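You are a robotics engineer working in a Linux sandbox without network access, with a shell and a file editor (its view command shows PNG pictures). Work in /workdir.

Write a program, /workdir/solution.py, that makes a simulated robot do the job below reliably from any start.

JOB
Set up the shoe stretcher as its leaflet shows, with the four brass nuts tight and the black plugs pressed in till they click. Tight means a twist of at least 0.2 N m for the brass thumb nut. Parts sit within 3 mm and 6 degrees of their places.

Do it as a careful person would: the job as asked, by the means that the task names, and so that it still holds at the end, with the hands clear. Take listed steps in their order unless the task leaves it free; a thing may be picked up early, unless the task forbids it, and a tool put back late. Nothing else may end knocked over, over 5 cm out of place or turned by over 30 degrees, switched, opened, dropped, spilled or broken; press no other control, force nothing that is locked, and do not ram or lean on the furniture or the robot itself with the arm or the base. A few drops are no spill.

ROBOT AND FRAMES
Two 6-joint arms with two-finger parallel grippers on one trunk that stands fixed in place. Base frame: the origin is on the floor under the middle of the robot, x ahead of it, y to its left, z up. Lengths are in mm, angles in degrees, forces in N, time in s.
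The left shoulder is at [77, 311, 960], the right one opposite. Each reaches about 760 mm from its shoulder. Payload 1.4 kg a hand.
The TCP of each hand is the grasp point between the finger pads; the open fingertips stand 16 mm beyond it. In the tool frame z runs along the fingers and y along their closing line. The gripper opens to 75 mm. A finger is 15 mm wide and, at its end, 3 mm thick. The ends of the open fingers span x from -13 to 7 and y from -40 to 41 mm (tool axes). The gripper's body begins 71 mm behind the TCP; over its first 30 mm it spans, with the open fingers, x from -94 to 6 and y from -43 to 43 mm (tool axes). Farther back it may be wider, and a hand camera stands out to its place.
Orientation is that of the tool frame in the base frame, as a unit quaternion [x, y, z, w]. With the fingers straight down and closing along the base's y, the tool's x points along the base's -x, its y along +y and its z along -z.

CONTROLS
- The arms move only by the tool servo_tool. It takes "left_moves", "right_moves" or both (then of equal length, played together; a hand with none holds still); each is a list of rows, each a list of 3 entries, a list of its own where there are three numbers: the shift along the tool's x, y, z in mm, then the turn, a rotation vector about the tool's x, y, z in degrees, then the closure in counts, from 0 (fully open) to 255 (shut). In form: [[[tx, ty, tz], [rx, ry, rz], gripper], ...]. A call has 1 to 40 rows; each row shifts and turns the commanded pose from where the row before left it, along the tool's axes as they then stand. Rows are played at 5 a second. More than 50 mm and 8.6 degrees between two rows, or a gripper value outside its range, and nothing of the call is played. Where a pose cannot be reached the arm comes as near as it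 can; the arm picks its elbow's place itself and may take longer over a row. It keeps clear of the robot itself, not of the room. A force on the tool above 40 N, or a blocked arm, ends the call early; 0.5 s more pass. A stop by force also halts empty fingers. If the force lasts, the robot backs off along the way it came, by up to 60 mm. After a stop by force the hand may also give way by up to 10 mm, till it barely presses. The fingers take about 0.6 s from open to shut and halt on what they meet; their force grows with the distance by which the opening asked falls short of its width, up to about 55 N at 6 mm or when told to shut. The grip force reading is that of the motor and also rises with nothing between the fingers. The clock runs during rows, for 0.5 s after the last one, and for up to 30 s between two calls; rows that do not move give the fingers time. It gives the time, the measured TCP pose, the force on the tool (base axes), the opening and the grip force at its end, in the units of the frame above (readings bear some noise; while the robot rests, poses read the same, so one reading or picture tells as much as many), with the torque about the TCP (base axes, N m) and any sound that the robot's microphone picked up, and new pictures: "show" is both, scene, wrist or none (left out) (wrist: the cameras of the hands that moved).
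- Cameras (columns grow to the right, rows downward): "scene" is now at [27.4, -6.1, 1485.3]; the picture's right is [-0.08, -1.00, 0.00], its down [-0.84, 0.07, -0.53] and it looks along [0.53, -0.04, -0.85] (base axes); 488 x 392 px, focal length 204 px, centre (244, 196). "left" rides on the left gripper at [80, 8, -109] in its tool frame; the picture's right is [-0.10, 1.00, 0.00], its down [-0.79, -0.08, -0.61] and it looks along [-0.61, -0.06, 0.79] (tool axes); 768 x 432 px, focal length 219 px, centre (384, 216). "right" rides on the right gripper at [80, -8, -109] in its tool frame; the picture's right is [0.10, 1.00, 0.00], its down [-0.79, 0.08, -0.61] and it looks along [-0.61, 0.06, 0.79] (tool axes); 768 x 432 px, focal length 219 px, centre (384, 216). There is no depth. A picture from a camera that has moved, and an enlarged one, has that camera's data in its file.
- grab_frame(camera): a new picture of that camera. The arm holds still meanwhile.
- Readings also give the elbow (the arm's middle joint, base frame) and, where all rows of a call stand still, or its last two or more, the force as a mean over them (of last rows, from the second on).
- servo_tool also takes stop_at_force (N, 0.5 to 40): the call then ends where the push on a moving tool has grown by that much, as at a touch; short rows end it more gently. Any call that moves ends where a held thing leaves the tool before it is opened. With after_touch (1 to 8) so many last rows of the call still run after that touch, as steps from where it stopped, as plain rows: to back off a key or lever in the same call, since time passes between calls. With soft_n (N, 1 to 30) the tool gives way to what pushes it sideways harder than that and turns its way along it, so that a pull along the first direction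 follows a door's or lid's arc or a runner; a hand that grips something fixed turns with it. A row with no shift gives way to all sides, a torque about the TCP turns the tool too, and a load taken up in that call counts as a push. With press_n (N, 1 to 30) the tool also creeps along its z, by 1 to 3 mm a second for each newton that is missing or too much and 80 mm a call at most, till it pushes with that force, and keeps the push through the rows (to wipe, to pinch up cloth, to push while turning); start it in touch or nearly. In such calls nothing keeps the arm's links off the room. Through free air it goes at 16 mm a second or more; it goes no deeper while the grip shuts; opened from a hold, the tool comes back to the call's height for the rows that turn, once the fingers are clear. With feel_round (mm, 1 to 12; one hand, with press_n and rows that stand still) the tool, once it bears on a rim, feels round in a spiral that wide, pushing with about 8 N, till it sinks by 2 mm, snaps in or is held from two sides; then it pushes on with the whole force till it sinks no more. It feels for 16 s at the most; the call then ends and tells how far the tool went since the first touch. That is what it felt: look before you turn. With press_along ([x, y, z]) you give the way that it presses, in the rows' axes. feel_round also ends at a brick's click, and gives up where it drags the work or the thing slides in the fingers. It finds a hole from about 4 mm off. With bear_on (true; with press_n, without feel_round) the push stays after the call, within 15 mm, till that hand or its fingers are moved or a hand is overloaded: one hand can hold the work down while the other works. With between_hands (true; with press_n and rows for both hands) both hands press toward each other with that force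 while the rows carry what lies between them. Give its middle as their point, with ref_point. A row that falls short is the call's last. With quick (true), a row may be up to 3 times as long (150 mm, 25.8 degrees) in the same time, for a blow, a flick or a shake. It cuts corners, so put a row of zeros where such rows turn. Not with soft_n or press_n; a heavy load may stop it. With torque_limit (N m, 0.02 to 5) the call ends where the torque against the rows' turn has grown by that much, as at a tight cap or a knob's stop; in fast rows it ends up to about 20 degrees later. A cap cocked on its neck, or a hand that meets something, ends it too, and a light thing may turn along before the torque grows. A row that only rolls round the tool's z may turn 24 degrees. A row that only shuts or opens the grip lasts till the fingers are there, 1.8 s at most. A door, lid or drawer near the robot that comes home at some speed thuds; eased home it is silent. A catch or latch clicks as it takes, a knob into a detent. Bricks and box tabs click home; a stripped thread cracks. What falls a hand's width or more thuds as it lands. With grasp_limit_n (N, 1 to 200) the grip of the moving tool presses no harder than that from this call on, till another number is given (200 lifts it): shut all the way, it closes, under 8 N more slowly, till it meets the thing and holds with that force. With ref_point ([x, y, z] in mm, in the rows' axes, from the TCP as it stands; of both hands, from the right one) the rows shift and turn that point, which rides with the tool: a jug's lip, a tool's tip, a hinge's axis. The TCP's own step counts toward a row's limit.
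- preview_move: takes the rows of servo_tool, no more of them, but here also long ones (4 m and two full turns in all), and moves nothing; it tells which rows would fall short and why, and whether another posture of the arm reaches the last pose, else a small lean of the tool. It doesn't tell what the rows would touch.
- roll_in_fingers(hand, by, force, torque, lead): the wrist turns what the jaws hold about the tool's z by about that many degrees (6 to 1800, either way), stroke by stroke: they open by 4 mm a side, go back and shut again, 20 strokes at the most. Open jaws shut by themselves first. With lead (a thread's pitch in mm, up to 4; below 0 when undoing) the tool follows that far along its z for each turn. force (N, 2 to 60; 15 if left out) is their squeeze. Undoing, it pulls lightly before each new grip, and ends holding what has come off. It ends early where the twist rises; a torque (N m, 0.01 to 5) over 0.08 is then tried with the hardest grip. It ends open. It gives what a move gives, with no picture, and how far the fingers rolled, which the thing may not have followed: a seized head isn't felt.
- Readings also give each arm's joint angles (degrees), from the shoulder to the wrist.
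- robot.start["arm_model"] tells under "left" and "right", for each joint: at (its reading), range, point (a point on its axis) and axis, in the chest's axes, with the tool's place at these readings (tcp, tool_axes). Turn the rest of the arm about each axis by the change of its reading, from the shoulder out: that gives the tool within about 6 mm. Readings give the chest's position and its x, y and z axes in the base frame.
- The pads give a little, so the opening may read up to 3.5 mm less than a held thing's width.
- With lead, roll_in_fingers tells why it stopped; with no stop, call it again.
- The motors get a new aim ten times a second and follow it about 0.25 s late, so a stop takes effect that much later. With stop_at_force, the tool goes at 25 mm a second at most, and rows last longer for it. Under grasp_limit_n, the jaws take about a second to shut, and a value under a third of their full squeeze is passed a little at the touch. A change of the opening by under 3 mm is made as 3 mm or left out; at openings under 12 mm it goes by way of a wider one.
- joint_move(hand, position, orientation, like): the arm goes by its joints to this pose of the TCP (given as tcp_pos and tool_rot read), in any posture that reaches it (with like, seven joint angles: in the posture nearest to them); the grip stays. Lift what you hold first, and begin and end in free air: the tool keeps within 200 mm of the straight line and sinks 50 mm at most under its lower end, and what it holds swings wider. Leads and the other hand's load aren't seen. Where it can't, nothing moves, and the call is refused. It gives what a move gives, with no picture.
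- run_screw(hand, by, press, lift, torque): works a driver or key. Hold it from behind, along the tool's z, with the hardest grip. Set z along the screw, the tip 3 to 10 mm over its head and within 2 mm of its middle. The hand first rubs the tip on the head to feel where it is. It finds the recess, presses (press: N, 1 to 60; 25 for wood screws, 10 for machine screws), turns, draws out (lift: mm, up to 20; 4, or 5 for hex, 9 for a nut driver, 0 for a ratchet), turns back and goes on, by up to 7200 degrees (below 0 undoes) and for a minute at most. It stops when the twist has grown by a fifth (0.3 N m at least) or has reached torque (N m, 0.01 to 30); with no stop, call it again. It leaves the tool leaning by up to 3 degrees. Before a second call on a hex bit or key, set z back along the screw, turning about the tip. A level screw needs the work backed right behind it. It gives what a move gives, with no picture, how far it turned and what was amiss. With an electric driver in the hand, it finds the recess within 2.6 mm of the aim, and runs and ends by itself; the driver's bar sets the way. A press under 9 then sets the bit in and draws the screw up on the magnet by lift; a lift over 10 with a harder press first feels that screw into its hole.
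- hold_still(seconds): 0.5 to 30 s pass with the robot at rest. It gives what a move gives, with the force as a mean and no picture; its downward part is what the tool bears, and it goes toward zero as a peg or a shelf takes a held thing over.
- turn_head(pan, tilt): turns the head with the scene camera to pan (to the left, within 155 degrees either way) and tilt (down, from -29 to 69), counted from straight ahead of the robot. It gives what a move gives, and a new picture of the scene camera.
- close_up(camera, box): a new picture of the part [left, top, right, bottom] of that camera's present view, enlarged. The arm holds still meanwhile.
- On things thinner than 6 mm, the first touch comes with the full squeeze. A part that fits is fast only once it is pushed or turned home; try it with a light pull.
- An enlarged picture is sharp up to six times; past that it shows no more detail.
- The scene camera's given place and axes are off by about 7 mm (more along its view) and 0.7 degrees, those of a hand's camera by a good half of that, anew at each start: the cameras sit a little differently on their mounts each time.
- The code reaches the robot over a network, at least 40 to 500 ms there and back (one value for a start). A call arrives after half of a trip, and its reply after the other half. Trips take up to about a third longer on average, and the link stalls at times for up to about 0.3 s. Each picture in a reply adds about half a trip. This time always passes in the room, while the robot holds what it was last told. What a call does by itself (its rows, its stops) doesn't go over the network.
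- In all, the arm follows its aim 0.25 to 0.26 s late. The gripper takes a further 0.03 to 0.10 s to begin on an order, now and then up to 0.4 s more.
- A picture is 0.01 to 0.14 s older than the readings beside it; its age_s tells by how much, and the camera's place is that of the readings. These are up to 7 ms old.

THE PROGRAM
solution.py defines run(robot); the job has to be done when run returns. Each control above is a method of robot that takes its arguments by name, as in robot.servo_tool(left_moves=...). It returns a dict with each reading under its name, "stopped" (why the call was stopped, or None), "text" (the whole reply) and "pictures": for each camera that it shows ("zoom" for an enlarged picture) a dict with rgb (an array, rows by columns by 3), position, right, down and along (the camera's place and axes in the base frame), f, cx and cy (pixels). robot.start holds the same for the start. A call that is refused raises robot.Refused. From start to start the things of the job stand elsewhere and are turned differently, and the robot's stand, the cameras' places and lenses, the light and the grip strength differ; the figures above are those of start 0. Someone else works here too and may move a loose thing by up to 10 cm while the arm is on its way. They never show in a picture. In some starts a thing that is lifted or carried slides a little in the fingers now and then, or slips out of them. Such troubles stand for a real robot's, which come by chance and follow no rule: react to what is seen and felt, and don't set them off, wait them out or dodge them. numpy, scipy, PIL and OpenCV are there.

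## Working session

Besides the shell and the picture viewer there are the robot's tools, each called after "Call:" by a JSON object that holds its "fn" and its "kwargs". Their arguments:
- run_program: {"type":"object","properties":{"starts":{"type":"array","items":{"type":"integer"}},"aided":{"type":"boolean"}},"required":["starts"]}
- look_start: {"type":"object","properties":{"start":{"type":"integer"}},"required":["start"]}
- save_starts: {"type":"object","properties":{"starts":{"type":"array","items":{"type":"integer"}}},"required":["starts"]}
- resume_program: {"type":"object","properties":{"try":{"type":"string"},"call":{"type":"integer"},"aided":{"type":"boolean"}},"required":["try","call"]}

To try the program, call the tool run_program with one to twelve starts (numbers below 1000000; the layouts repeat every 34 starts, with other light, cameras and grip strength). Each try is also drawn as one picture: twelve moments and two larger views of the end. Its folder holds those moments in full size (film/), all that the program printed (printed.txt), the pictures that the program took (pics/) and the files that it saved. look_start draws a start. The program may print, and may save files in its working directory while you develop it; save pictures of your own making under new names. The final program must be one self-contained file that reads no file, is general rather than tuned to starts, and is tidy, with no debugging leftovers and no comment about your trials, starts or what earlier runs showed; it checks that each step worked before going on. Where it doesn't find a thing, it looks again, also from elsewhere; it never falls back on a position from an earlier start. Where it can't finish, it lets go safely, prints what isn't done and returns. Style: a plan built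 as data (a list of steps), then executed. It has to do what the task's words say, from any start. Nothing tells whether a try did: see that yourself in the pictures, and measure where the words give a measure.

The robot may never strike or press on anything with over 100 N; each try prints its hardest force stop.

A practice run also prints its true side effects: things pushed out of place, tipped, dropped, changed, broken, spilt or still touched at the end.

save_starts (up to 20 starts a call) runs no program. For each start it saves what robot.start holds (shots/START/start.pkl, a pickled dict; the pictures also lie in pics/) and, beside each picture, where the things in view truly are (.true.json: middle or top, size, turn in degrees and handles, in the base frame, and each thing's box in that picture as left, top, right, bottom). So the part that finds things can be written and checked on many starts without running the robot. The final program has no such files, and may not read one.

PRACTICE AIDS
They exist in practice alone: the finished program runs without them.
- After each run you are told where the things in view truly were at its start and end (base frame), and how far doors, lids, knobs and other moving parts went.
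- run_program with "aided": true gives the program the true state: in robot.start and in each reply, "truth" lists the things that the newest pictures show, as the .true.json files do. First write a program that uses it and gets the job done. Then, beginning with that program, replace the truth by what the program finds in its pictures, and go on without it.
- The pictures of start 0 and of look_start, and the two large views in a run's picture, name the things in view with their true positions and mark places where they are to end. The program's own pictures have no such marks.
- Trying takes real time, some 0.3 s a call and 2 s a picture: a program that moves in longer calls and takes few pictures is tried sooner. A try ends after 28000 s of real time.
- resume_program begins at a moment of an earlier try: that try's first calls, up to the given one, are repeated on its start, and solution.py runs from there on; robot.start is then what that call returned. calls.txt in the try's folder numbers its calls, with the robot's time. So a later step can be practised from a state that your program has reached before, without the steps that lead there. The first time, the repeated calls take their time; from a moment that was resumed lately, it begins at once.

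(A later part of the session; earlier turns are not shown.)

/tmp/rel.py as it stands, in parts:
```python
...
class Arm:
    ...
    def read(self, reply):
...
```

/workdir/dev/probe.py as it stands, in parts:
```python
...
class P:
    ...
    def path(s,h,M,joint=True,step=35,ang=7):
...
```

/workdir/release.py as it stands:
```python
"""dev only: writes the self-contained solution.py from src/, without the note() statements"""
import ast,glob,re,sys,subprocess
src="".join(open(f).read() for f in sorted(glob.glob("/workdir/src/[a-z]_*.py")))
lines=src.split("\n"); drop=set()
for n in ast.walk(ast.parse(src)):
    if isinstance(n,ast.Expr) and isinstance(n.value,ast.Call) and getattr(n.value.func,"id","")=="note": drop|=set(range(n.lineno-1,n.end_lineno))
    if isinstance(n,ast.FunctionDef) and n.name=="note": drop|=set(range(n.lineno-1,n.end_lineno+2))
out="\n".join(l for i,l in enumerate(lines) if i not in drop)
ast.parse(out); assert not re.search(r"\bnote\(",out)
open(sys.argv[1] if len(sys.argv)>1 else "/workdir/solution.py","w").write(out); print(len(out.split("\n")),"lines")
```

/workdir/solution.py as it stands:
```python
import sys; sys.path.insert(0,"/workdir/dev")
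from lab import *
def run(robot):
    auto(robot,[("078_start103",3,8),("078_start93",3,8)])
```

```bash
cd /workdir && cat src/d_arm.py; sed -n 1,183p src/e_search.py; sed -n 211,260p src/e_search.py
```

```text
# ---------------------------------------------------------------- the arms

SIDES = {"left": -1, "right": 1}
LOWEST = np.array([-148, -88, 29, -88, 2, -118.])
HIGHEST = np.array([173, 118, 165, 88, 178, 118.])
PARKED = np.array([-60, -10, 105, 75, 90, 0.])
UPPER_ARM, FOREARM, ELBOW_OFFSET, WRIST, TCP = 264., 245., 60., 74., (44., 0., 166.4)
STIFFNESS = np.radians([80, 80, 80, 10, 10, 10])
MASSES = ((1, (0, 0, 130), 1.4), (2, (-50, 0, 125), 1.), (3, (0, 0, 50), .45), (4, (0, 0, 30), .4),
          (5, (0, 0, 70), .7))


class Trouble(Exception):
    """Something did not go as planned."""


def links(sign, q):
    """The frames of the six links and of the tool, in the robot's base frame."""
    steps = (shift(60, -300 * sign, 960) @ turn("z", sign * q[..., 0]), shift(x=20) @ turn("y", q[..., 1]),
             shift(z=UPPER_ARM) @ turn("y", q[..., 2]), shift(-ELBOW_OFFSET, 0, FOREARM) @ turn("y", q[..., 3]),
             shift(z=WRIST) @ turn("x", sign * (q[..., 4] - 90)), turn("z", sign * q[..., 5]), shift(*TCP))
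    frames = [steps[0]]
    for step in steps[1:]:
        frames.append(frames[-1] @ step)
    return frames


def angles(sign, tool):
    """The joint angles for a tool pose in the robot's base frame; NaN beyond reach."""
    wrist = (tool @ shift(*np.negative(TCP)))[..., :3, 3] - (60, -300 * sign, 960)
    swing = np.degrees(np.arctan2(wrist[..., 1], wrist[..., 0]))
    local = turn("z", -swing) @ tool
    aside = -np.degrees(np.arcsin(np.clip(local[..., 1, 2], -1, 1)))
    pitch = np.arctan2(local[..., 0, 2], local[..., 2, 2]) % (2 * np.pi)
    out = np.hypot(wrist[..., 0], wrist[..., 1]) - 20 - WRIST * np.sin(pitch)
    up = wrist[..., 2] - WRIST * np.cos(pitch)
    fore = np.hypot(FOREARM, ELBOW_OFFSET)
    cosine = (out ** 2 + up ** 2 - UPPER_ARM ** 2 - fore ** 2) / (2 * UPPER_ARM * fore)
    bend = np.arccos(np.where(np.abs(cosine) <= 1, cosine, np.nan))
    shoulder = np.degrees(np.arctan2(out, up) - np.arctan2(fore * np.sin(bend), UPPER_ARM + fore * np.cos(bend)))
    elbow = np.degrees(bend + np.arctan2(ELBOW_OFFSET, FOREARM))
    roll = heading(turn("x", -aside) @ turn("y", -np.degrees(pitch)) @ local)
    return np.stack([sign * swing, shoulder, elbow, np.degrees(pitch) - shoulder - elbow, 90 + sign * aside,
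                     sign * roll], -1)


def joint_axes(sign, frames):
    return [factor * link[..., :3, k] for link, k, factor in zip(frames, (2, 1, 1, 1, 0, 2), (sign, 1, 1, 1, sign, sign))]


def gravity(sign, q):
    """The torque (N m) of the arm's weight on each joint."""
    frames = links(sign, q)
    axes, torque = joint_axes(sign, frames), np.zeros(q.shape)
    for k, centre, mass in MASSES:
        place = (frames[k] @ np.append(centre, 1))[..., :3]
        for j in range(1, k + 1):
            arm = place - frames[j][..., :3, 3]
            torque[..., j] += mass * 9.81e-3 * (arm[..., 0] * axes[j][..., 1] - arm[..., 1] * axes[j][..., 0])
    return torque


def within(q, margin=3.):
    return ((q > LOWEST + margin) & (q < HIGHEST - margin)).all(-1)


def hand_pose(yaw, tilt):
    """Fingers down and closing across the heading yaw, leaning by tilt so that they point along it."""
    return turn("z", yaw) @ turn("y", 180 - np.asarray(tilt, float))


class Calibration:
    """Where a hand and its camera truly are for given joint readings, learnt from views of the plate.

    The unknowns: each joint's offset, sag under load and play, the camera's mount, and the arm's base.
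    The arm is set up so that its offsets leave the hand's home place as read, which ties the base to them."""

    USUAL = np.r_[0, .2, -.5, 0, 0, 0, 0, .04, .06, .42, .55, 0, -.14, -.06, -.02, -.06, -.13, -.09,
                  0, 0, 0, -.15, 0, 0, 1, 0, -1, 0, -.85, 0]
    DOUBT = spread(.5, .7, .6, 3.5, 1.5, 2.5, .001, .03, .05, .15, .3, .001, *[.04] * 6,
                   3, 3, 3.5, .3, .35, .35, 10, 10, 2.5, .35, .5, 1)
    WOBBLE = spread(.45, .45, .45, .1, .1, .1)

    def __init__(self, sign, base):
        self.sign, self.base = sign, base
        self.mount = frame(np.array([[.0998 * sign, -.7882, -.6073], [.995, .0791 * sign, .0609 * sign],
                                     [0, -.6103, .7922]]), (80, -7.8 * sign, -109.4))
        self.mount = twist(untwist(self.mount))
        self.tie = np.array([(0, -4.9 * sign, 0), (.5, 0, 1), (4.5, 0, 1.6), (4.15, 0, -.7), (0, 2.3 * sign, 0), (0, -.7 * sign, 0)])
        self.values, self.doubt = self.USUAL.copy(), self.DOUBT.copy()
        self.views, self.finger_views = [], []

    def tool(self, q, play, load=None, values=None):
        v = self.values if values is None else values
        load = gravity(self.sign, q) if load is None else load
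        true = q + v[..., :6] + v[..., 6:12] * load + v[..., 12:18] * play
        return self.robot(v) @ links(self.sign, true)[6]

    def robot(self, values=None):
        v, shoulder = self.values if values is None else values, shift(60, -300 * self.sign, 960)
        return self.base @ shoulder @ shift(*np.moveaxis(v[..., :6] @ self.tie, -1, 0)) @ twist(v[..., 24:30]) @ inv(shoulder)

    def frames(self, q):
        true = q + self.values[:6] + self.values[6:12] * gravity(self.sign, q)
        return [self.robot() @ link for link in links(self.sign, true)]

    def camera(self, values=None):
        return self.mount @ twist((self.values if values is None else values)[..., 18:24])

    def joints(self, tool, play=0.):
        v = self.values
        true = angles(self.sign, inv(self.robot()) @ tool)
        return true - v[:6] - v[6:12] * gravity(self.sign, true - v[:6]) - v[12:18] * play

    def varied(self):
        return self.values + np.vstack([np.zeros(30), .01 * np.eye(30)])

    def camera_doubt(self, q, play):
        """The covariance of the camera's pose, in its own frame."""
        cameras = self.tool(q, play, values=self.varied()) @ self.camera(self.varied())
        slope = untwist(inv(cameras[0]) @ cameras[1:]).T / .01
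        return slope @ self.doubt @ slope.T + carried(self.WOBBLE, self.mount)

    def learn(self, q, play, fit):
        """Takes in a fit of the plate."""
        wobble = carried(self.WOBBLE, self.mount @ fit.pose)
        told = np.linalg.inv(np.linalg.inv(fit.told + 1e-6 * np.eye(6)) + wobble)
        self.views.append((q, play.copy(), gravity(self.sign, q), fit.pose, np.linalg.cholesky(told).T))
        self.solve()

    def learn_fingers(self, fit):
        """Takes in a fit of the hand's own fingertips."""
        told = np.linalg.inv(np.linalg.inv(fit.told + 1e-6 * np.eye(6)) + spread(.3, .2, .3, .3, .3, .3))
        self.finger_views.append((fit.pose, np.linalg.cholesky(told).T))
        self.solve()

    def solve(self):
        prior = np.linalg.inv(self.DOUBT)
        for _ in range(3):
            varied, misses = self.varied()[:, None], []
            if self.views:
                q, play, load, pose, root = (np.array(column) for column in zip(*self.views))
                miss = untwist(self.tool(q, play, load, varied) @ self.camera(varied) @ pose)
                misses.append((root @ miss[..., None])[..., 0])
            if self.finger_views:
                pose, root = (np.array(column) for column in zip(*self.finger_views))
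                misses.append((root @ untwist(self.camera(varied) @ pose)[..., None])[..., 0])
            miss = np.concatenate(misses, 1)
            slope = ((miss[1:] - miss[0]) / .01).reshape(30, -1).T
            trust = np.repeat(1 / (1 + (miss[0] ** 2).sum(1) / 30), 6)
            self.doubt = np.linalg.inv(prior + slope.T @ (trust[:, None] * slope))
            self.values = self.values - self.doubt @ (slope.T @ (trust * miss[0].ravel()) + prior @ (self.values - self.USUAL))


def lag(sign, q, way):
    """How far a joint's command must lead it to move it that way against its friction."""
    load = gravity(sign, q)
    return way * (np.array([.28, .6, .8, 1.1, 1., .78]) + (0, .11, 0, .1, .1, 0) * np.abs(load)) - (0, .03, 0, 0, 0, 0) * load


class Arm:
    """One arm: its readings, its commanded pose, moves that allow for its friction, and tool poses that have failed."""

    def __init__(self, link, name):
        self.link, self.name, self.sign = link, name, SIDES[name]
        self.q, self.play, self.grip, self.white = None, np.zeros(6), 0, None
        self.calibration, self.bias, self.misses = Calibration(self.sign, np.eye(4)), np.zeros(3), 0
        self.shunned = []

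    def read(self, reply):
        self.measured = frame(Rotation.from_quat(reply[self.name + "_tool_rot"]).as_matrix(), reply[self.name + "_tcp_pos"])
        coarse = np.delete(np.array(reply[self.name + "_joint angles"], float), 2)
        tools = links(self.sign, coarse + np.vstack([np.zeros(6), .01 * np.eye(6)]))[6]
        scale = 1 / np.array([.1, .1, .1, .035, .035, .035])
        slope = (untwist(inv(tools[0]) @ tools[1:]) * scale).T / .01
        miss = untwist(inv(tools[0]) @ self.measured) * scale
        q = coarse + np.linalg.solve(slope.T @ slope + np.eye(6) / .03 ** 2, slope.T @ miss)
        if self.q is None:
            self.command = self.measured
        else:
            self.play = np.clip(self.play + (q - self.q) / .12, -1, 1)
        self.q, self.gap = q, reply[self.name + "_finger_gap"]
        self.force = np.array(reply.get(self.name + "_mean force", reply[self.name + "_force"]))
        self.torque = np.array(reply[self.name + "_ft_torque"])

    def tool(self):
        return self.calibration.tool(self.q, self.play)

    def camera(self):
        return self.tool() @ self.calibration.camera()

    def shoulder(self):
        return self.calibration.frames(self.q)[0][:3, 3]

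    def distance(self, point):
        return np.linalg.norm((point - self.shoulder())[:2])

    def bearing(self, point):
        return np.degrees(np.arctan2(*(point - self.shoulder())[1::-1]))

    def correct(self, miss):
        """Learns by how much the hand misses its aims at the place where it is."""
        self.misses += 1
        self.bias = np.clip(self.bias + np.clip(miss, -4, 4) * max(1 / (self.misses + .8), .3), -7, 7)

    def send(self, commands, grip=None, rest=2, **options):
        """Plays commanded joint angles, one row each; the reason if the robot stopped."""
        if not np.isfinite(commands).all():
            raise Trouble("the place is out of reach")
        self.grip = self.grip if grip is None else grip
        poses = list(links(self.sign, np.array(commands))[6]) if len(commands) else []
        rows = []
        for pose in poses:
            step = untwist(inv(self.command) @ pose)
            n = int(max(np.linalg.norm(step[:3]) / 45, np.linalg.norm(step[3:]) / 8)) + 1
            for k in range(n, 0, -1):
                step = untwist(inv(self.command) @ pose) / k
                rows.append([step[:3].tolist(), step[3:].tolist(), self.grip])
                self.command = self.command @ twist(step)
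        rows += [[[0, 0, 0], [0, 0, 0], self.grip]] * rest
        for first in range(0, len(rows), 40):
            reply = self.link.call("servo_tool", **{self.name + "_moves": rows[first:first + 40]}, **options)
            if reply["stopped"] or any("out of reach" in key for key in reply):
                for arm in self.link.arms.values():
                    arm.relax()
                if reply["stopped"] or first + 40 < len(poses):
                    return reply["stopped"] or "the arm fell short"
        return None

    def relax(self):
        """Makes the pose where the hand stands the commanded one."""
        self.command = self.measured
        try:
            self.link.call("joint_move", hand=self.name, position=self.command[:3, 3].tolist(),
                           orientation=Rotation.from_matrix(self.command[:3, :3]).as_quat().tolist())
        except self.link.robot.Refused:
            pass

    def yielding(self, q, point, force):
        """How far the commands must lead the soft joints for the hand to exert this force at a world point."""
        frames, robot = links(self.sign, q), inv(self.calibration.base)
        point, force = at(robot, point), robot[:3, :3] @ force
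        return np.stack([(axis * np.cross(point - link[..., :3, 3], force) / 1000).sum(-1)
                         for link, axis in zip(frames, joint_axes(self.sign, frames))], -1) / STIFFNESS

    def lead(self, path):
        """The commands that take the joints along a path of joint angles."""
        where, way, ways = self.q.copy(), np.zeros(6), []
        for q in path:
            moves = np.abs(q - where) > (.04, .04, .05, .1, .1, .2)
            way = np.where(moves, np.sign(q - where), way)
            where = np.where(moves, q, where)
            ways.append(way)
        return path + lag(self.sign, path, np.array(ways))

    def swing_path(self, start, end, step=30.):
        tools = links(self.sign, start + np.linspace(0, 1, 9)[:, None] * (end - start))[6]
        moves = untwist(inv(tools[:-1]) @ tools[1:])
        length = np.maximum(np.linalg.norm(moves[:, :3], axis=1), 5 * np.linalg.norm(moves[:, 3:], axis=1)).sum()
        return start + np.linspace(0, 1, int(length / step) + 2)[1:, None] * (end - start)

    def line_path(self, start, end, step):
        move = untwist(inv(start) @ end)
        n = int(max(np.linalg.norm(move[:3]), 3 * np.linalg.norm(move[3:])) / step) + 1
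        poses = start @ twist(np.linspace(0, 1, n + 1)[:, None] * move)
        path = self.calibration.joints(poses)
        return self.calibration.joints(poses[1:], np.clip(self.play + (path[1:] - path[0]) / .12, -1, 1))

    def line(self, end, step=8., **options):
        return self.send(self.lead(self.line_path(self.tool(), end, step)), **options)

    def set_grip(self, gap, **options):
        return self.send([], int(round(np.clip(255 * (1 - gap / 75), 0, 255))), **{"rest": 4} | options)

    def look(self, points=None):
        """A picture of the hand's camera, enlarged to the given world points."""
        if points is None:
            return View(self.link.call("grab_frame", camera=self.name)["pictures"][self.name], self.white)
        return self.link.zoom(self.name, at(inv(self.camera()), points), self.white)


class Link:
    """The robot, with every reply passed on to the arms."""

    def __init__(self, robot):
        self.robot, self.heard = robot, []
        self.lenses = {name: View(picture, np.ones(3)) for name, picture in robot.start["pictures"].items()}
        self.arms = {name: Arm(self, name) for name in SIDES}
        for arm in self.arms.values():
            arm.read(robot.start)

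    def call(self, control, **arguments):
        reply = getattr(self.robot, control)(**arguments)
        self.heard += [reply["heard"]] if "heard" in reply else []
        if "left_tcp_pos" in reply:
            for arm in self.arms.values():
                arm.read(reply)
        return reply

    def zoom(self, camera, points, white):
        """A picture enlarged to points given in the camera's frame."""
        lens = self.lenses[camera]
        pixels = np.clip(lens.pixels(points), 0, lens.size)
        half = lens.size * np.clip((np.ptp(pixels, axis=0) / lens.size).max(), 1 / 6, 1) / 2
        middle = np.clip((pixels.min(0) + pixels.max(0)) / 2, half, lens.size - half)
        corners = [int(round(v)) for v in (*(middle - half), *(middle + half))]
        return View(self.call("close_up", camera=camera, box=corners)["pictures"]["zoom"], white)

    def overview(self, points):
        """One large picture of the head's camera, joined from enlargements, that shows the points (base frame)."""
        picture = self.call("grab_frame", camera="scene")["pictures"]["scene"]
        lens, zoom = View(picture), 5
        pixels = np.clip(lens.pixels(at(inv(lens.given), points)), 0, lens.size)
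        tile = lens.size // zoom
        count = np.minimum(np.ceil(np.ptp(pixels, axis=0) / (tile - 1)), zoom).astype(int)
        size = count * (tile - 1) + 1
        corner = np.clip((pixels.min(0) + pixels.max(0) - size) / 2, 0, lens.size - size).astype(int)
        whole = dict(picture, rgb=np.zeros((*(size[::-1] * zoom), 3), np.uint8), f=lens.f * zoom,
                     cx=(picture["cx"] - corner[0]) * zoom, cy=(picture["cy"] - corner[1]) * zoom)
        for place in np.ndindex(*count):
            first = corner + place * (tile - 1)
            part = self.call("close_up", camera="scene", box=[*first.tolist(), *(first + tile).tolist()])["pictures"]["zoom"]
            k = whole["f"] / part["f"]
            move = [[k, 0, whole["cx"] - .5 - k * (part["cx"] - .5)], [0, k, whole["cy"] - .5 - k * (part["cy"] - .5)]]
            same = picture["rgb"][first[1]:first[1] + tile[1], first[0]:first[0] + tile[0]]
            cv2.warpAffine(cv2.convertScaleAbs(part["rgb"], alpha=same.mean() / part["rgb"].mean()), np.array(move),
                           whole["rgb"].shape[1::-1], whole["rgb"], cv2.INTER_LINEAR, cv2.BORDER_TRANSPARENT)
        return whole


# ---------------------------------------------------------------- finding the parts

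RESTING = {kind: shift(-shape.centre[0], -shape.centre[1]) for kind, shape in SHAPES.items()}
RESTING["plug"] = shift(z=9) @ turn("y", -90) @ shift(z=-4)
STOCK = {kind: 1 if "toe" in kind else 4 if kind in ("plug", "nut") else 2 for kind in SHAPES}
CELL, SURE = 2., 1.32


def resting(kind, x, y, yaw):
    """The pose of a loose part with its middle at x, y; a plug lies with its stem along yaw."""
    return shift(x, y, TABLE) @ turn("z", yaw) @ RESTING[kind]


def spot(kind, pose):
    """The x, y and yaw of a loose part."""
    flat = pose @ inv(RESTING[kind])
    return flat[0, 3], flat[1, 3], heading(flat)


def rise(kind, pose):
    """How far over the table a loose part lies."""
    return (pose @ inv(RESTING[kind]))[2, 3] - TABLE


def tipped(angle):
    """The pose of a plug that leans on its dome, in the frame of one that lies flat at that place."""
    pose = turn("y", -90 - angle) @ shift(z=-4)
    return inv(RESTING["plug"]) @ shift(z=-at(pose, SHAPES["plug"].points)[:, 2].min()) @ pose


DOWNS = ball(1, 0, 1200)
NEARBY = np.argsort(-DOWNS @ DOWNS.T)[:, :24]


def leaning(kind, downs):
    """The poses of a part with these directions of its own pointing down, over the origin and touching z = 0."""
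    axes = unit(np.cross(downs, DOWN) + (1e-6, 0, 0)) * np.degrees(np.arccos(downs @ DOWN))[:, None]
    poses = twist(np.c_[0 * downs, axes]) @ shift(*-SHAPES[kind].centre)
    return shift(z=-at(poses, SHAPES[kind].points)[..., 2].min(-1)) @ poses


class Lies:
    """What becomes of a part that is let go with each of DOWNS, in its own frame, pointing down.

    Its middle sinks by drop, and it may end so many quarter turns from lying properly. Tips are its wrong ways of lying."""

    def __init__(self, kind):
        shape = SHAPES[kind]
        grid = box(*np.linspace(shape.points.min(0), shape.points.max(0), 24).T)
        inside = np.any([(np.c_[grid, np.ones(len(grid))] @ solid.planes.T).max(1) < 0 for solid in shape.solids], 0)
        height = (DOWNS @ (shape.points - grid[inside].mean(0)).T).max(1)
        ends = NEARBY[np.arange(len(DOWNS)), height[NEARBY].argmin(1)]
        for _ in range(6):
            ends = ends[ends]
        upright = np.abs(DOWNS @ DOWN) if kind in ("heel riser", "wedge") else DOWNS @ DOWN
        turns = 1. * (upright < -.8) if kind == "plug" else np.round(np.arccos(upright) / (np.pi / 2))
        self.drop, self.turns = height - height[ends], np.maximum(turns[ends], turns[ends][NEARBY].mean(1))
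        downs = []
        for end in sorted(set(ends[turns[ends] > 0]), key=lambda end: -(ends == end).sum()):
            down = DOWNS[end] if kind != "nut" else np.array([np.hypot(*DOWNS[end, :2]), 0, DOWNS[end, 2]])
            if all(down @ other < .96 for other in downs):
                downs.append(down)
        self.tips = list(inv(RESTING[kind]) @ leaning(kind, np.array(downs))) if kind != "plug" else []


LIES = {kind: Lies(kind) for kind in SHAPES}


def disc(radius):
    n = 2 * int(round(radius / CELL)) + 1
    return cv2.getStructuringElement(cv2.MORPH_ELLIPSE, (n, n))


def polygon(shape, corners):
    mask = np.zeros(shape, np.uint8)
    hull = cv2.convexHull(np.round(16 * corners[:, 1::-1]).astype(np.int32))
    return cv2.fillConvexPoly(mask, hull, 1, shift=4)


class Plan:
    """A view redrawn on a level plane of the world; rows run along x and columns along y."""

    def __init__(self, view, camera, low, high, z, cover=()):
        self.low, self.z, self.eye = np.array(low, float), z, camera[:3, 3]
        x, y = np.meshgrid(*(np.arange(a, b, CELL) for a, b in zip(low, high)), indexing="ij")
        self.points = np.stack([x, y, z + 0 * x], -1)
        seen = at(inv(camera), self.points.reshape(-1, 3)).reshape(self.points.shape)
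        self.rgb, self.valid = view.sample(view.pixels(seen)), view.shows(seen, 1)
        for shape, pose in cover:
            for solid in shape.solids:
                self.valid[self.valid] = ~solid.hides(inv(pose)[:3, 3], at(inv(pose), seen[self.valid]), 1.)
        self.colourless = ramp(tones(self.rgb)[1], .11, .05)

    def cells(self, points):
        """Where world points appear in the plan."""
        ray = points - self.eye
        return (self.eye[:2] + ray[..., :2] * (self.z - self.eye[2]) / np.minimum(ray[..., 2:], -1) - self.low) / CELL

    def contrast(self, brightness):
        """How much lighter each cell is than its wider surroundings, as a logarithm."""
        light = np.where(self.valid, np.log(brightness + 8), 0).astype(np.float32)
        ground = cv2.morphologyEx(cv2.medianBlur(light, 3), cv2.MORPH_CLOSE, np.ones((31, 31), np.uint8))
        return light - cv2.blur(cv2.morphologyEx(ground, cv2.MORPH_OPEN, np.ones((21, 21), np.uint8)), (9, 9))

    def likeness(self, stuff):
        if stuff == "black":
            on_colour = 1 - cv2.blur(self.colourless, (21, 21))
            return ramp(self.contrast(self.rgb.max(-1)) - .45 * on_colour, -.5, -1.) * self.colourless
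        if stuff == "grey":
            return ramp(np.abs(self.contrast(self.rgb.min(-1))), .06, .2) * self.colourless
        return likeness(stuff, self.rgb)

    def pits(self):
        light = np.log(self.rgb.sum(-1) + 24)
        return ramp(cv2.morphologyEx(light, cv2.MORPH_BLACKHAT, disc(8)), .25, .8) * self.valid


def spins_freely(kind, tip):
    return kind == "nut" and abs(tip[2, 2]) > .9


def suggest(view, camera, kind, tip, low, high, cover):
    """Rough flat poses with their middles between low and high where the view looks like this part, tipped so."""
    shape = SHAPES[kind]
    stuff, reach = shape.solids[0].stuff, shape.radius + 30
    top = TABLE + (9 if kind == "plug" else at(RESTING[kind] @ tip, shape.points)[:, 2].max())
    plan = Plan(view, camera, np.subtract(low, reach), np.add(high, reach), top, cover)
    like, pits = plan.likeness(stuff) * plan.valid, plan.pits().astype(np.float32)
    like = np.where(plan.valid, like, .3).astype(np.float32)
    if stuff == "grey" and tip[2, 2] > .9:
        seeds = cv2.dilate(np.uint8((pits > .5) & (cv2.blur(plan.colourless, (11, 11)) > .8)),
                           disc(5.5 + np.abs(shape.holes[:, 0] - shape.centre[0]).max()))
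    else:
        seeds = cv2.morphologyEx(np.uint8(like > .5), cv2.MORPH_OPEN, disc(4))
        if stuff == "black":
            seeds &= 1 - cv2.dilate(cv2.erode(seeds, disc(22)), disc(26))
        seeds = cv2.dilate(seeds, disc(6))
    half, found = int(reach / CELL), []
    seeds[:half], seeds[-half:], seeds[:, :half], seeds[:, -half:] = 0, 0, 0, 0
    for rows, columns in ndimage.find_objects(ndimage.label(seeds)[0]):
        around = slice(rows.start - half, rows.stop + half), slice(columns.start - half, columns.stop + half)
        middle = plan.points[rows, columns].mean((0, 1))
        yaws = np.arange(0, 360, 360 if spins_freely(kind, tip) else 5 if "toe" in kind else 10)
        scores = []
        for yaw in yaws:
            pose = resting(kind, *middle[:2], yaw) @ tip
            rims = shape.rims(at(inv(pose), plan.eye))
            origin, size = plan.cells(middle) - half, (2 * half + 1,) * 2
            pieces = [polygon(size, plan.cells(at(pose, solid.points)) - origin) for solid in shape.solids]
            body = np.max(pieces, 0)
            holes = sum((polygon(size, plan.cells(at(pose, rim[0] - rim[2])) - origin) for rim in rims), 0 * body)
            ring = cv2.dilate(body, disc(6)) - cv2.dilate(body, disc(2))
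            weights = (body > holes) / body.sum() - .7 * ring / ring.sum()
            score = cv2.matchTemplate(like[around], weights.astype(np.float32), cv2.TM_CCORR)
            if holes.any():
                weights = holes / holes.sum() - 3 * (body > cv2.dilate(holes, disc(2))) / body.sum()
                score += (.9 if stuff == "grey" else .3) * cv2.matchTemplate(pits[around], weights.astype(np.float32), cv2.TM_CCORR)
            scores.append(score * seeds[rows, columns])
        scores = np.array(scores)
        peaks = scores == ndimage.maximum_filter(scores, (7, 9, 9), mode=("wrap", "nearest", "nearest"))
        peaks = np.argwhere(peaks & (scores > max(.5, scores.max() - .3)))
        for k, i, j in sorted(peaks, key=lambda peak: -scores[tuple(peak)])[:8]:
            found.append((scores[k, i, j], resting(kind, *plan.points[rows, columns][i, j, :2], yaws[k])))
    return found


def settle(view, camera, kind, flat, cover, widths=(5, 3, 1.5, 1), tip=np.eye(4)):
    """Fits a part that rests on the table, or raised on other things; gives its flat pose in the world, its tip and the fit."""
    raised = rise(kind, flat) > 1
    if kind == "plug":
        up, slant = 1.5 if raised else .5, .4
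    else:
        up, slant = (4, 10) if raised else (1, 3) if lean(tip) > 1 else (.5, .4)
    doubt = carried(spread(5, 5, up, slant, slant, .01 if spins_freely(kind, tip) else 10), RESTING[kind] @ tip)
    fit = track(view, SHAPES[kind], inv(camera) @ flat @ tip, doubt, cover, widths)
    if raised and kind != "plug":
        tip = min([np.eye(4), *LIES[kind].tips], key=lambda tip: lean(camera @ fit.pose @ inv(tip)))
    flat = camera @ fit.pose @ inv(tip)
    return flat if raised else resting(kind, *spot(kind, flat)), tip, fit


def ways_to_lie(kinds, upset=()):
    """Each kind flat on the table, and those that may have fallen in any way and on other things too: kind, tip and rises."""
    return [*((kind, np.eye(4), (0, 9, 17, 29, 43) if kind in upset else (0,)) for kind in kinds),
            *((kind, tip, (0, 17)) for kind in kinds if kind in upset for tip in LIES[kind].tips)]


def find_parts(view, camera, ways, low, high, cover=(), known=(), supported=None):
    """The parts that the view shows lying in these ways, besides the known ones; the surest first."""
    def new(part, others):
        return not any(part.overlaps(other) or part.echoes(other, camera[:3, 3]) for other in others)

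    found, kept = [], []
    for kind, tip, rises in ways:
        for (score, flat), height in product(suggest(view, camera, kind, tip, low, high, cover), rises):
            ray = camera[:3, 3] - at(flat @ tip, SHAPES[kind].centre)
            flat = shift(*ray * height / ray[2]) @ flat
            if new(Part(kind, flat @ tip), known):
                widths = (9, 6, 4, 3, 1.5, 1) if height or lean(tip) > 1 else (5, 3, 1.5, 1)
                flat, found_tip, fit = settle(view, camera, kind, flat, cover, widths, tip)
                unusual = .12 * (height > 0) + .1 * (lean(tip) > 1)
                found.append(Part(kind, flat @ found_tip, found_tip, fit.share + .5 * fit.holes + .5 * min(score, 1) - unusual))
    for part in sorted(filter(supported, found), key=lambda part: -part.merit):
        if new(part, [*known, *kept]):
            kept.append(part)
    return kept


def find_plate(view, height=757.):
    """The pose of the base plate in the head's camera, or None."""
    plan = Plan(view, view.given, (150, -500), (850, 500), height)
    red = cv2.morphologyEx(np.uint8(plan.valid * plan.likeness("red") > .5), cv2.MORPH_OPEN, disc(10))
    labels, count = ndimage.label(red)
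    if not count:
        return None
    cells = plan.points[labels == np.bincount(labels.ravel())[1:].argmax() + 1][:, :2]
    (x, y), _, angle = cv2.minAreaRect(cells.astype(np.float32))
    guess = inv(view.given) @ shift(x, y, height) @ turn("z", (angle + 45) % 90 - 45)
    fit = track(view, PLATE, guess, spread(15, 15, 15, .7, .7, 3), (), (14, 9, 6, 3, 1.5, 1))
    return fit.pose if fit.share > .5 else None
```

```bash
cd /workdir && python3 release.py /tmp/rel.py && python3 dev/lint.py /tmp/rel.py; awk 'length>130{print FILENAME":"FNR": "length": "$0}' src/*.py | grep -v "note("
```

```text
2559 lines
uncalled __init__
uncalled __init__
uncalled __init__
uncalled __init__
uncalled __init__
uncalled __init__
uncalled __init__
uncalled __init__
uncalled __init__
uncalled __init__
uncalled __init__
uncalled __init__
uncalled __init__
uncalled __init__
uncalled __init__
uncalled __init__
uncalled __init__
uncalled __init__
uncalled __init__
uncalled __init__
unused global _
lines 2559 longest 148 >130: 16 >120: 74
src/d_arm.py:91: 133:         self.tie = np.array([(0, -4.9 * sign, 0), (.5, 0, 1), (4.5, 0, 1.6), (4.15, 0, -.7), (0, 2.3 * sign, 0), (0, -.7 * sign, 0)])
src/e_search.py:159: 132:                 score += (.9 if stuff == "grey" else .3) * cv2.matchTemplate(pits[around], weights.astype(np.float32), cv2.TM_CCORR)
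src/f_room.py:167: 132:         return [(PLATE, np.eye(4)), (FITTINGS, np.eye(4))] + [(part.shape, part.pose) for part in self.parts if part not in without]
src/f_room.py:174: 133:         return tuple(np.moveaxis(np.clip((points[..., :2] - AREA[0]) / CELL, 0, np.subtract(self.bare.shape, 1)).astype(int), -1, 0))
src/f_room.py:183: 132:         return Relief(self.clutter, [*self.things(*without), *more, *(zone(place, 150) for place in self.lost), (SLAB, self.robot)])
src/f_room.py:219: 134:         spots = self.free_spots(relief, 14 + min(SHAPES[kind].radius, 34), 10 if kind == "nut" else 30, 640 if "toe" in kind else 560)
src/g_plans.py:28: 131:         slope, y = np.mean([np.polyfit(side[:, 0] - x, side[:, 1], 1) for side in (near[near[:, 1] > 0], near[near[:, 1] < 0])], 0)
src/g_plans.py:60: 132:             yield (*(ahead * min(length, 70) * turn("z", yaw)[:2, 0]), yaw, (-35, -25, -10, 10, 25, 40, 52), low, 3 * abs(ahead), 0)
src/g_plans.py:147: 131:         cost, gap = assess(arm, relief, shift(z=4 * (kind == "plug")) @ tools, widths, max(HOVER, catches(kind, poses[0])[0] + 25))
src/g_plans.py:301: 136:             yield shift(*touched.T) @ hands @ shift(-x, y * side, -z), unit(faces * (1, 1, 0)), touched, 4 * flat + (z - 4) / 2, strokes
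src/g_plans.py:437: 137:     detours = [[], *([drawn_in(q, radius) for q in ends] for radius in (500, 420, 340)), [np.r_[q[0], PARKED[1:4], q[4:]] for q in ends]]
src/h_job.py:52: 134:             way = plan_way(arm, self.room.relief(), PARKED, max(arm.gap, 1.), NOTHING) if self.room else arm.swing_path(arm.q, PARKED)
src/h_job.py:152: 137:         merits = [fit.share - lean(tip) / 2000 + .08 * (part.kind != "plug") * fit.length / part.shape.radius for _, tip, fit in choices]
src/h_job.py:168: 132:         firm, slid = (carried(spread(*deviations), inv(grasp)) for deviations in ((1.5, .7, 1.5, 1.5, 2.5, 2), (6, 1, 6, 3, 12, 6)))
src/h_job.py:214: 137:         return find_parts(view, arm.camera(), ways_to_lie(kinds, self.room.upset), point[:2] - 125, point[:2] + 125, self.cover(arm)[:2],
src/i_hands.py:348: 148:                 if not np.isfinite(assess(arm, self.room.relief(hold.part), (shift(z=8) @ seat @ hold.grasp)[None], hold.width - 4, top + 8)[0][0]):
```

```bash
cd /workdir && python3 -c "import black" 2>&1; python3 -c "import autopep8" 2>&1; python3 -c "import yapf" 2>&1; cat > dev/wrap.py <<'E'
"""wraps lines over 120 columns at the shallowest sensible place"""
import ast,io,re,tokenize,textwrap
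W=120
def toks(src): return [t for t in tokenize.generate_tokens(io.StringIO(src).readline)]
def once(src,skip):
    lines=src.split("\n"); T=toks(src)
    row=next((i for i,l in enumerate(lines) if len(l)>W and l not in skip),None)
    if row is None: return None
    L=lines[row]; ind=len(L)-len(L.lstrip())
    if L.lstrip().startswith("#"):
        lines[row:row+1]=textwrap.wrap(L.lstrip()[2:],W,initial_indent=" "*ind+"# ",subsequent_indent=" "*ind+"# "); return "\n".join(lines)
    stack=[]; c=[]; prev=None; first=None; fs=0
    for t in T:
        r=t.start[0]-1
        if r>row: break
        if tokenize.tok_name[t.type]=="FSTRING_START": fs+=1
        if r==row and prev is not None and prev.end[0]-1==row and t.string.strip() and not fs:
            kind=None
            if prev.string=="," and t.string not in ")]}": kind=1 if stack else 1.2
            if t.string=="for" and stack: kind=0
            if t.string in("if","else") and first is not t: kind=.5
            if t.string in("and","or"): kind=.7
            if t.string in("+","-","&","|") and L[t.end[1]:t.end[1]+1]==" ": kind=1.6
            if t.string in("*","@","/") and L[t.end[1]:t.end[1]+1]==" ": kind=2.6
            if kind is not None: c.append((t.start[1],kind,list(stack)))
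        if tokenize.tok_name[t.type]=="FSTRING_END": fs-=1
        if t.type==tokenize.OP and not fs:
            if t.string in "([{": stack.append(t.start)
            elif t.string in ")]}": stack.pop()
        if t.string.strip(): prev=t
    best=None
    for col,kind,st in c:
        head,tail=L[:col].rstrip(),L[col:]
        if st:
            pad=st[-1][1]+1
            if not lines[st[-1][0]-1][pad:].strip(): pad=ind
            new=[head," "*pad+tail]
        else:
            m=re.match(r"\s*(return |yield (?:from )?|if |elif |while |[^=(]+? [-+*&|]?= )",L)
            if not m or col<=m.end(): continue
            colon=L.endswith(":")
            if colon!=bool(re.match(r"\s*(if|elif|while) ",L)): continue
            if sum(L.count(x) for x in "([{")!=sum(L.count(x) for x in ")]}"): continue
            pad=m.end()+1+(4 if colon and m.end()+1==ind+4 else 0)
            new=[L[:m.end()]+"("+head[m.end():]," "*pad+(tail[:-1]+"):" if colon else tail+")")]
        if len(new[0])>W or len(new[0].strip())<20: continue
        score=(len(st) if st else 1.)*2+kind+abs(len(new[0])-len(new[1]))/80+(20 if len(new[1])>W else 0)+(2 if len(new[1].strip())<10 else 0)
        if best is None or score<best[0]:
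            trial="\n".join(lines[:row]+new+lines[row+1:])
            try:
                if ast.dump(ast.parse(trial))==ast.dump(ast.parse(src)): best=(score,trial)
            except SyntaxError: pass
    if best is None: skip.add(L); print("cannot wrap:",L); return src
    return best[1]
def wrap(src):
    skip=set()
    while True:
        n=once(src,skip)
        if n is None: return src
        src=n
E
python3 - <<'E'
s=open("/workdir/release.py").read()
s=s.replace("ast.parse(out); assert","sys.path.insert(0,'/workdir/dev'); from wrap import wrap; out=wrap(out)\nast.parse(out); assert")
open("/workdir/release.py","w").write(s)
E
cp /tmp/rel.py /tmp/rel0.py; time python3 release.py /tmp/rel.py; diff /tmp/rel0.py /tmp/rel.py | grep "^>" | cut -c3-
```

```text
Traceback (most recent call last):
  File "<string>", line 1, in <module>
    import black
ModuleNotFoundError: No module named 'black'
Traceback (most recent call last):
  File "<string>", line 1, in <module>
    import autopep8
ModuleNotFoundError: No module named 'autopep8'
Traceback (most recent call last):
  File "<string>", line 1, in <module>
    import yapf
ModuleNotFoundError: No module named 'yapf'
cannot wrap:     Its middle sinks by drop, and it may end so many quarter turns from lying properly. Tips are its wrong ways of lying."""
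cannot wrap:     """Fits a part that rests on the table, or raised on other things; gives its flat pose in the world, its tip and the fit."""
cannot wrap:     """Each kind flat on the table, and those that may have fallen in any way and on other things too: kind, tip and rises."""
cannot wrap:     """What is known of the table and the things on it; robot is the pose of the robot's base frame, plan the newest overview.
cannot wrap:     Bare is where the table has ever been seen free of unknown things; upset are the kinds of part that may have fallen."""
cannot wrap:     """The poses of the tool in a part's frame that grip it as it lies; a firm one is square enough to fit the part with."""
cannot wrap:     """The cheapest way to take a part that lies the wrong way up, so that it can be let go nearer to its proper side."""
cannot wrap:     """The cheapest way to slide a part toward a place where it can be gripped, with a finger over its edge or in a hole."""
cannot wrap:         """Tool poses with a finger's back on the part; how each pulls, where it touches, its cost and its longest stroke.
cannot wrap:     """Joint angles from where the arm stands to end: straight up, low over or round whatever is between, and straight down."""
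cannot wrap:         """Brings a hand's camera high over a point, to a new place each time; gives the arm, or None if none gets there."""
cannot wrap:         """Looks everywhere for missing parts; doubtful finds count only if they are of this kind and there is no other."""
cannot wrap:         """Comes straight down to a pose from this height, again until the miss (along, across the fingers, up) is small."""
cannot wrap:         """Gets a part into a hand so that it can be fitted; gives the seat as turned for that hand, and the opening there."""
cannot wrap:         """Lays the held part at the stop from which the rest of its way is cheapest, or else anywhere clear of more things."""
cannot wrap:         """Slides a part that has caught down its pins, shaking it where it sticks; gives the height left, if it is on them."""
2617 lines
    "plug stand": block("grey",
                        mirrored([(-17.3, 12), (-16.1, 14.8), (-13.3, 16), (63.3, 16), (66.1, 14.8), (67.3, 12)]),
            pose = pose @ twist(np.linalg.solve(told + prior, slope.T @ (trust * miss)
                                                - prior @ untwist(inv(guess) @ pose)))
    return [factor * link[..., :3, k]
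            for link, k, factor in zip(frames, (2, 1, 1, 1, 0, 2), (sign, 1, 1, 1, sign, sign))]
        self.tie = np.array([(0, -4.9 * sign, 0), (.5, 0, 1), (4.5, 0, 1.6),
                             (4.15, 0, -.7), (0, 2.3 * sign, 0), (0, -.7 * sign, 0)])
        return (self.base @ shoulder @ shift(*np.moveaxis(v[..., :6] @ self.tie, -1, 0))
                @ twist(v[..., 24:30]) @ inv(shoulder))
            self.values = self.values - self.doubt @ (slope.T @ (trust * miss[0].ravel())
                                                      + prior @ (self.values - self.USUAL))
    return way * (np.array([.28, .6, .8, 1.1, 1., .78]) + (0, .11, 0, .1, .1, 0) * np.abs(load)) - (0, .03, 0, 0,
                                                                                                    0, 0) * load
        self.measured = frame(Rotation.from_quat(reply[self.name + "_tool_rot"]).as_matrix(),
                              reply[self.name + "_tcp_pos"])
            part = self.call("close_up", camera="scene",
                             box=[*first.tolist(), *(first + tile).tolist()])["pictures"]["zoom"]
                score += (.9 if stuff == "grey"
                          else .3) * cv2.matchTemplate(pits[around], weights.astype(np.float32), cv2.TM_CCORR)
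                found.append(Part(kind, flat @ found_tip, found_tip,
                                  fit.share + .5 * fit.holes + .5 * min(score, 1) - unusual))
                patch = self.heights[low[0]:int(max(cells[:, 0].max(), 0)) + 2,
                                     low[1]:int(max(cells[:, 1].max(), 0)) + 2]
                    np.maximum(patch, int(10 * points[:, 2].max()), out=patch,
                               where=polygon(patch.shape, cells - low) > 0)
        i, j = np.moveaxis(np.clip(points[..., :2] - AREA[0] + .5, 0,
                                   np.subtract(self.heights.shape, 1)).astype(int), -1, 0)
FINGER = np.vstack([np.vstack([piece, Solid(piece, step=step).samples])
                    for piece, step in zip(finger(1, 0), (5, 12, 16))])
    return np.concatenate([(FINGER + np.multiply.outer(gaps, (0, .5, 0))[..., None, :]) * (1, side, 1)
                           for side in (1, -1)], -2)
        return [(PLATE, np.eye(4)), (FITTINGS, np.eye(4))] + [(part.shape, part.pose)
                                                              for part in self.parts if part not in without]
        return tuple(np.moveaxis(np.clip((points[..., :2] - AREA[0]) / CELL, 0,
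                                         np.subtract(self.bare.shape, 1)).astype(int), -1, 0))
        return Relief(self.clutter,
                      [*self.things(*without), *more, *(zone(place, 150) for place in self.lost), (SLAB, self.robot)])
        spots = self.free_spots(relief, 14 + min(SHAPES[kind].radius, 34), 10
                                if kind == "nut" else 30, 640 if "toe" in kind else 560)
         "wedge": ((-8, 8), (9, 15)), "inner toe": ((62, 50, 74, 20), (8, 13)),
         "outer toe": ((45, 56, 34, 18), (8, 13))}
        slope, y = np.mean([np.polyfit(side[:, 0] - x, side[:, 1], 1)
                            for side in (near[near[:, 1] > 0], near[near[:, 1] < 0])], 0)
    return [(x - middle[0], y - middle[1], *rest, cost + 3 * ramp(middle[0] - x, 30, 50))
            for x, y, *rest, cost in found]
    variants = [*product(ends, (0,), (0, 3.5)),
                *product((0,), (12, -12) if kind == "plug" else (12, -12, 24, -24), (0,))]
            yield (*(ahead * min(length, 70) * turn("z", yaw)[:2, 0]), yaw,
                   (-35, -25, -10, 10, 25, 40, 52), low, 3 * abs(ahead), 0)
    return turn("z", np.arange(0, 360, 15. if seated else 10.)
                if kind == "nut" or kind == "plug" and seated else np.zeros(1))
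        cost, gap = assess(arm, relief, shift(z=4 * (kind == "plug")) @ tools,
                           widths, max(HOVER, catches(kind, poses[0])[0] + 25))
            return (costs(shift(z=3) @ self.stops, cheapest(take, 30), holds) + self.rest[:, None]).min(1,
                                                                                                        initial=np.inf)
        _, self.tool, self.gap = (x[0, 0] for x in best_spin(self.arm, relief, kind, part.pose[None],
                                                             holds[g, None], self.width))
    WAYS = (turn("z", np.arange(0, 360, 15.))[:, None, :3, 0]
            * np.array([25, 45, 70, 100, 140, 190])[:, None]).reshape(-1, 3)
        onward = np.min([(best_spin(arm, relief, part.kind, ends, grasps.pose[k], grasps.width[k])[0]
                          + grasps.cost[k]).min(1)
            hands = hand_pose(np.arange(0, 360, 7.5)[:, None], np.arange(14, 72, 4.)).reshape(-1, 4,
                                                                                              4) @ turn("z", 90 * side)
            yield (shift(*touched.T) @ hands @ shift(-x, y * side, -z),
                   unit(faces * (1, 1, 0)), touched, 4 * flat + (z - 4) / 2, strokes)
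                hands = hand_pose(np.arange(0, 360, 7.5)[:, None], np.arange(28, 66, 6.)).reshape(-1, 4,
                                                                                                  4) @ turn("z", roll)
        points = points - 2 * unit(points - part.middle()) + np.linspace(0, 1, 12)[:, None, None,
                                                                                   None] * self.WAYS[:, None]
        met = np.array([np.linalg.norm(swept - other.middle(), axis=2).min(1) < other.shape.radius + 10
                        for other in others])
    rakes = [Rake(room, part, toe, grasp)
             for toe in room.loose(*(kind for kind in NEEDED if "toe" in kind and kind != part.kind))
    if (route.take < 6 or route.cost < Drag.COST + 4 + 4 * (part.kind == "plug")
            or rise(part.kind, part.pose @ inv(part.tip)) > 1):
    detours = [[], *([drawn_in(q, radius) for q in ends] for radius in (500, 420, 340)),
               [np.r_[q[0], PARKED[1:4], q[4:]] for q in ends]]
            way = (plan_way(arm, self.room.relief(), PARKED, max(arm.gap, 1.), NOTHING)
                   if self.room else arm.swing_path(arm.q, PARKED))
            return (part.merit + .3 * any(np.linalg.norm(place - part.middle()[:2]) < 25
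                                          for place in newcomers) - .5 * far
            if (merit(part) > least and part.kind in self.missing()
                    and supported(part) and len(self.room.parts) < count + most):
                fit = track(view, fingers_shape(arm.gap), tool, doubt,
                            [(Shape([Solid(PALM)]), tool)], (8, 5, 3, 1.5, 1))
        return arm.look(at(part.pose, part.shape.centre)
                        + box((-1, 1), (-1, 1), (-.6, .6)) * (.75 * part.shape.radius + margin))
        flat, tip, fit = settle(view, camera, part.kind, part.pose @ inv(part.tip),
                                cover, (12, 8, 5, 3, 1.5, 1, 1), part.tip)
        merits = [fit.share - lean(tip) / 2000 + .08 * (part.kind != "plug") * fit.length / part.shape.radius
                  for _, tip, fit in choices]
        firm, slid = (carried(spread(*deviations), inv(grasp))
                      for deviations in ((1.5, .7, 1.5, 1.5, 2.5, 2), (6, 1, 6, 3, 12, 6)))
                fit = track(view, part.shape, inv(arm.camera()) @ shift(z=height) @ part.pose,
                            doubt, self.cover(arm, part),
        return find_parts(view, arm.camera(), ways_to_lie(kinds, self.room.upset),
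                          point[:2] - 125, point[:2] + 125, self.cover(arm)[:2],
        found += (self.scan(self.room.newcomers() + places) + self.scan_front()
                  + self.scan(box((-80, 70), (-70, 70), (0,))[:, :2]))
        return [x[0, 0] for x in best_spin(arm, self.room.relief(part), part.kind,
                                           pose[None], grasp[None], width, seated)]
            now, later = (grip_costs(self.room, self.room.relief(part, more=things), part).min()
                          for things in ((), more))
        cost, tools, gaps = (x[:, 0] for x in best_spin(arm, relief, part.kind, shift(z=3) @ stops,
                                                        grasp[None], self.hold.width))
        cost += (costs[best] + ROOM_COST[relief.room(at(poses, SURFACES[part.kind]), 0, 0)]
                 + np.arange(len(spots))[:, None] / 60)
        sideways = (3.5 + strength) * np.sin(phase)[:, None] * np.where(phase[:, None] <= 2 * np.pi,
                                                                        (1, 0, 0), (0, 1, 0))
                if not np.isfinite(assess(arm, self.room.relief(hold.part),
                                          (shift(z=8) @ seat @ hold.grasp)[None], hold.width - 4, top + 8)[0][0]):
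        fit = track(self.close_look(arm, part, 10), part.shape,
                    inv(arm.camera()) @ part.pose, spread(1.5, 1.5, .7, 1, 1, .01),
    return [Step(f"{title} ({side} stretcher)", action, (kind.format(side), shift(x, sign * y, z)))
            for side, sign in BOTH]
real	0m42.533s
user	0m40.860s
sys	0m1.620s
```

```bash
cd /workdir && ls && cat release.py && cat build.py && wc -l src/* && ls runs | tail -8
```

```text
build.py
dev
held
mont.py
old
pics
release.py
runs
shots
solution.py
src
start0
v
"""dev only: writes the self-contained solution.py from src/, without the note() statements"""
import ast,glob,re,sys,subprocess
src="".join(open(f).read() for f in sorted(glob.glob("/workdir/src/[a-z]_*.py")))
lines=src.split("\n"); drop=set()
for n in ast.walk(ast.parse(src)):
    if isinstance(n,ast.Expr) and isinstance(n.value,ast.Call) and getattr(n.value.func,"id","")=="note": drop|=set(range(n.lineno-1,n.end_lineno))
    if isinstance(n,ast.FunctionDef) and n.name=="note": drop|=set(range(n.lineno-1,n.end_lineno+2))
out="\n".join(l for i,l in enumerate(lines) if i not in drop)
sys.path.insert(0,'/workdir/dev'); from wrap import wrap; out=wrap(out)
ast.parse(out); assert not re.search(r"\bnote\(",out)
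open(sys.argv[1] if len(sys.argv)>1 else "/workdir/solution.py","w").write(out); print(len(out.split("\n")),"lines")
import glob,sys
src="".join(open(f).read() for f in sorted(glob.glob("/workdir/src/[a-z]_*.py")))
open(sys.argv[1] if len(sys.argv)>1 else "/workdir/dev/core.py","w").write(src)
   171 src/a_geometry.py
   129 src/b_shapes.py
   146 src/c_vision.py
   330 src/d_arm.py
   249 src/e_search.py
   222 src/f_room.py
   447 src/g_plans.py
   263 src/h_job.py
   545 src/i_hands.py
    91 src/z_plan.py
  2593 total
078_start77
078_start78
078_start79
078_start80
078_start81
078_start93
079_start103
080_start93
```

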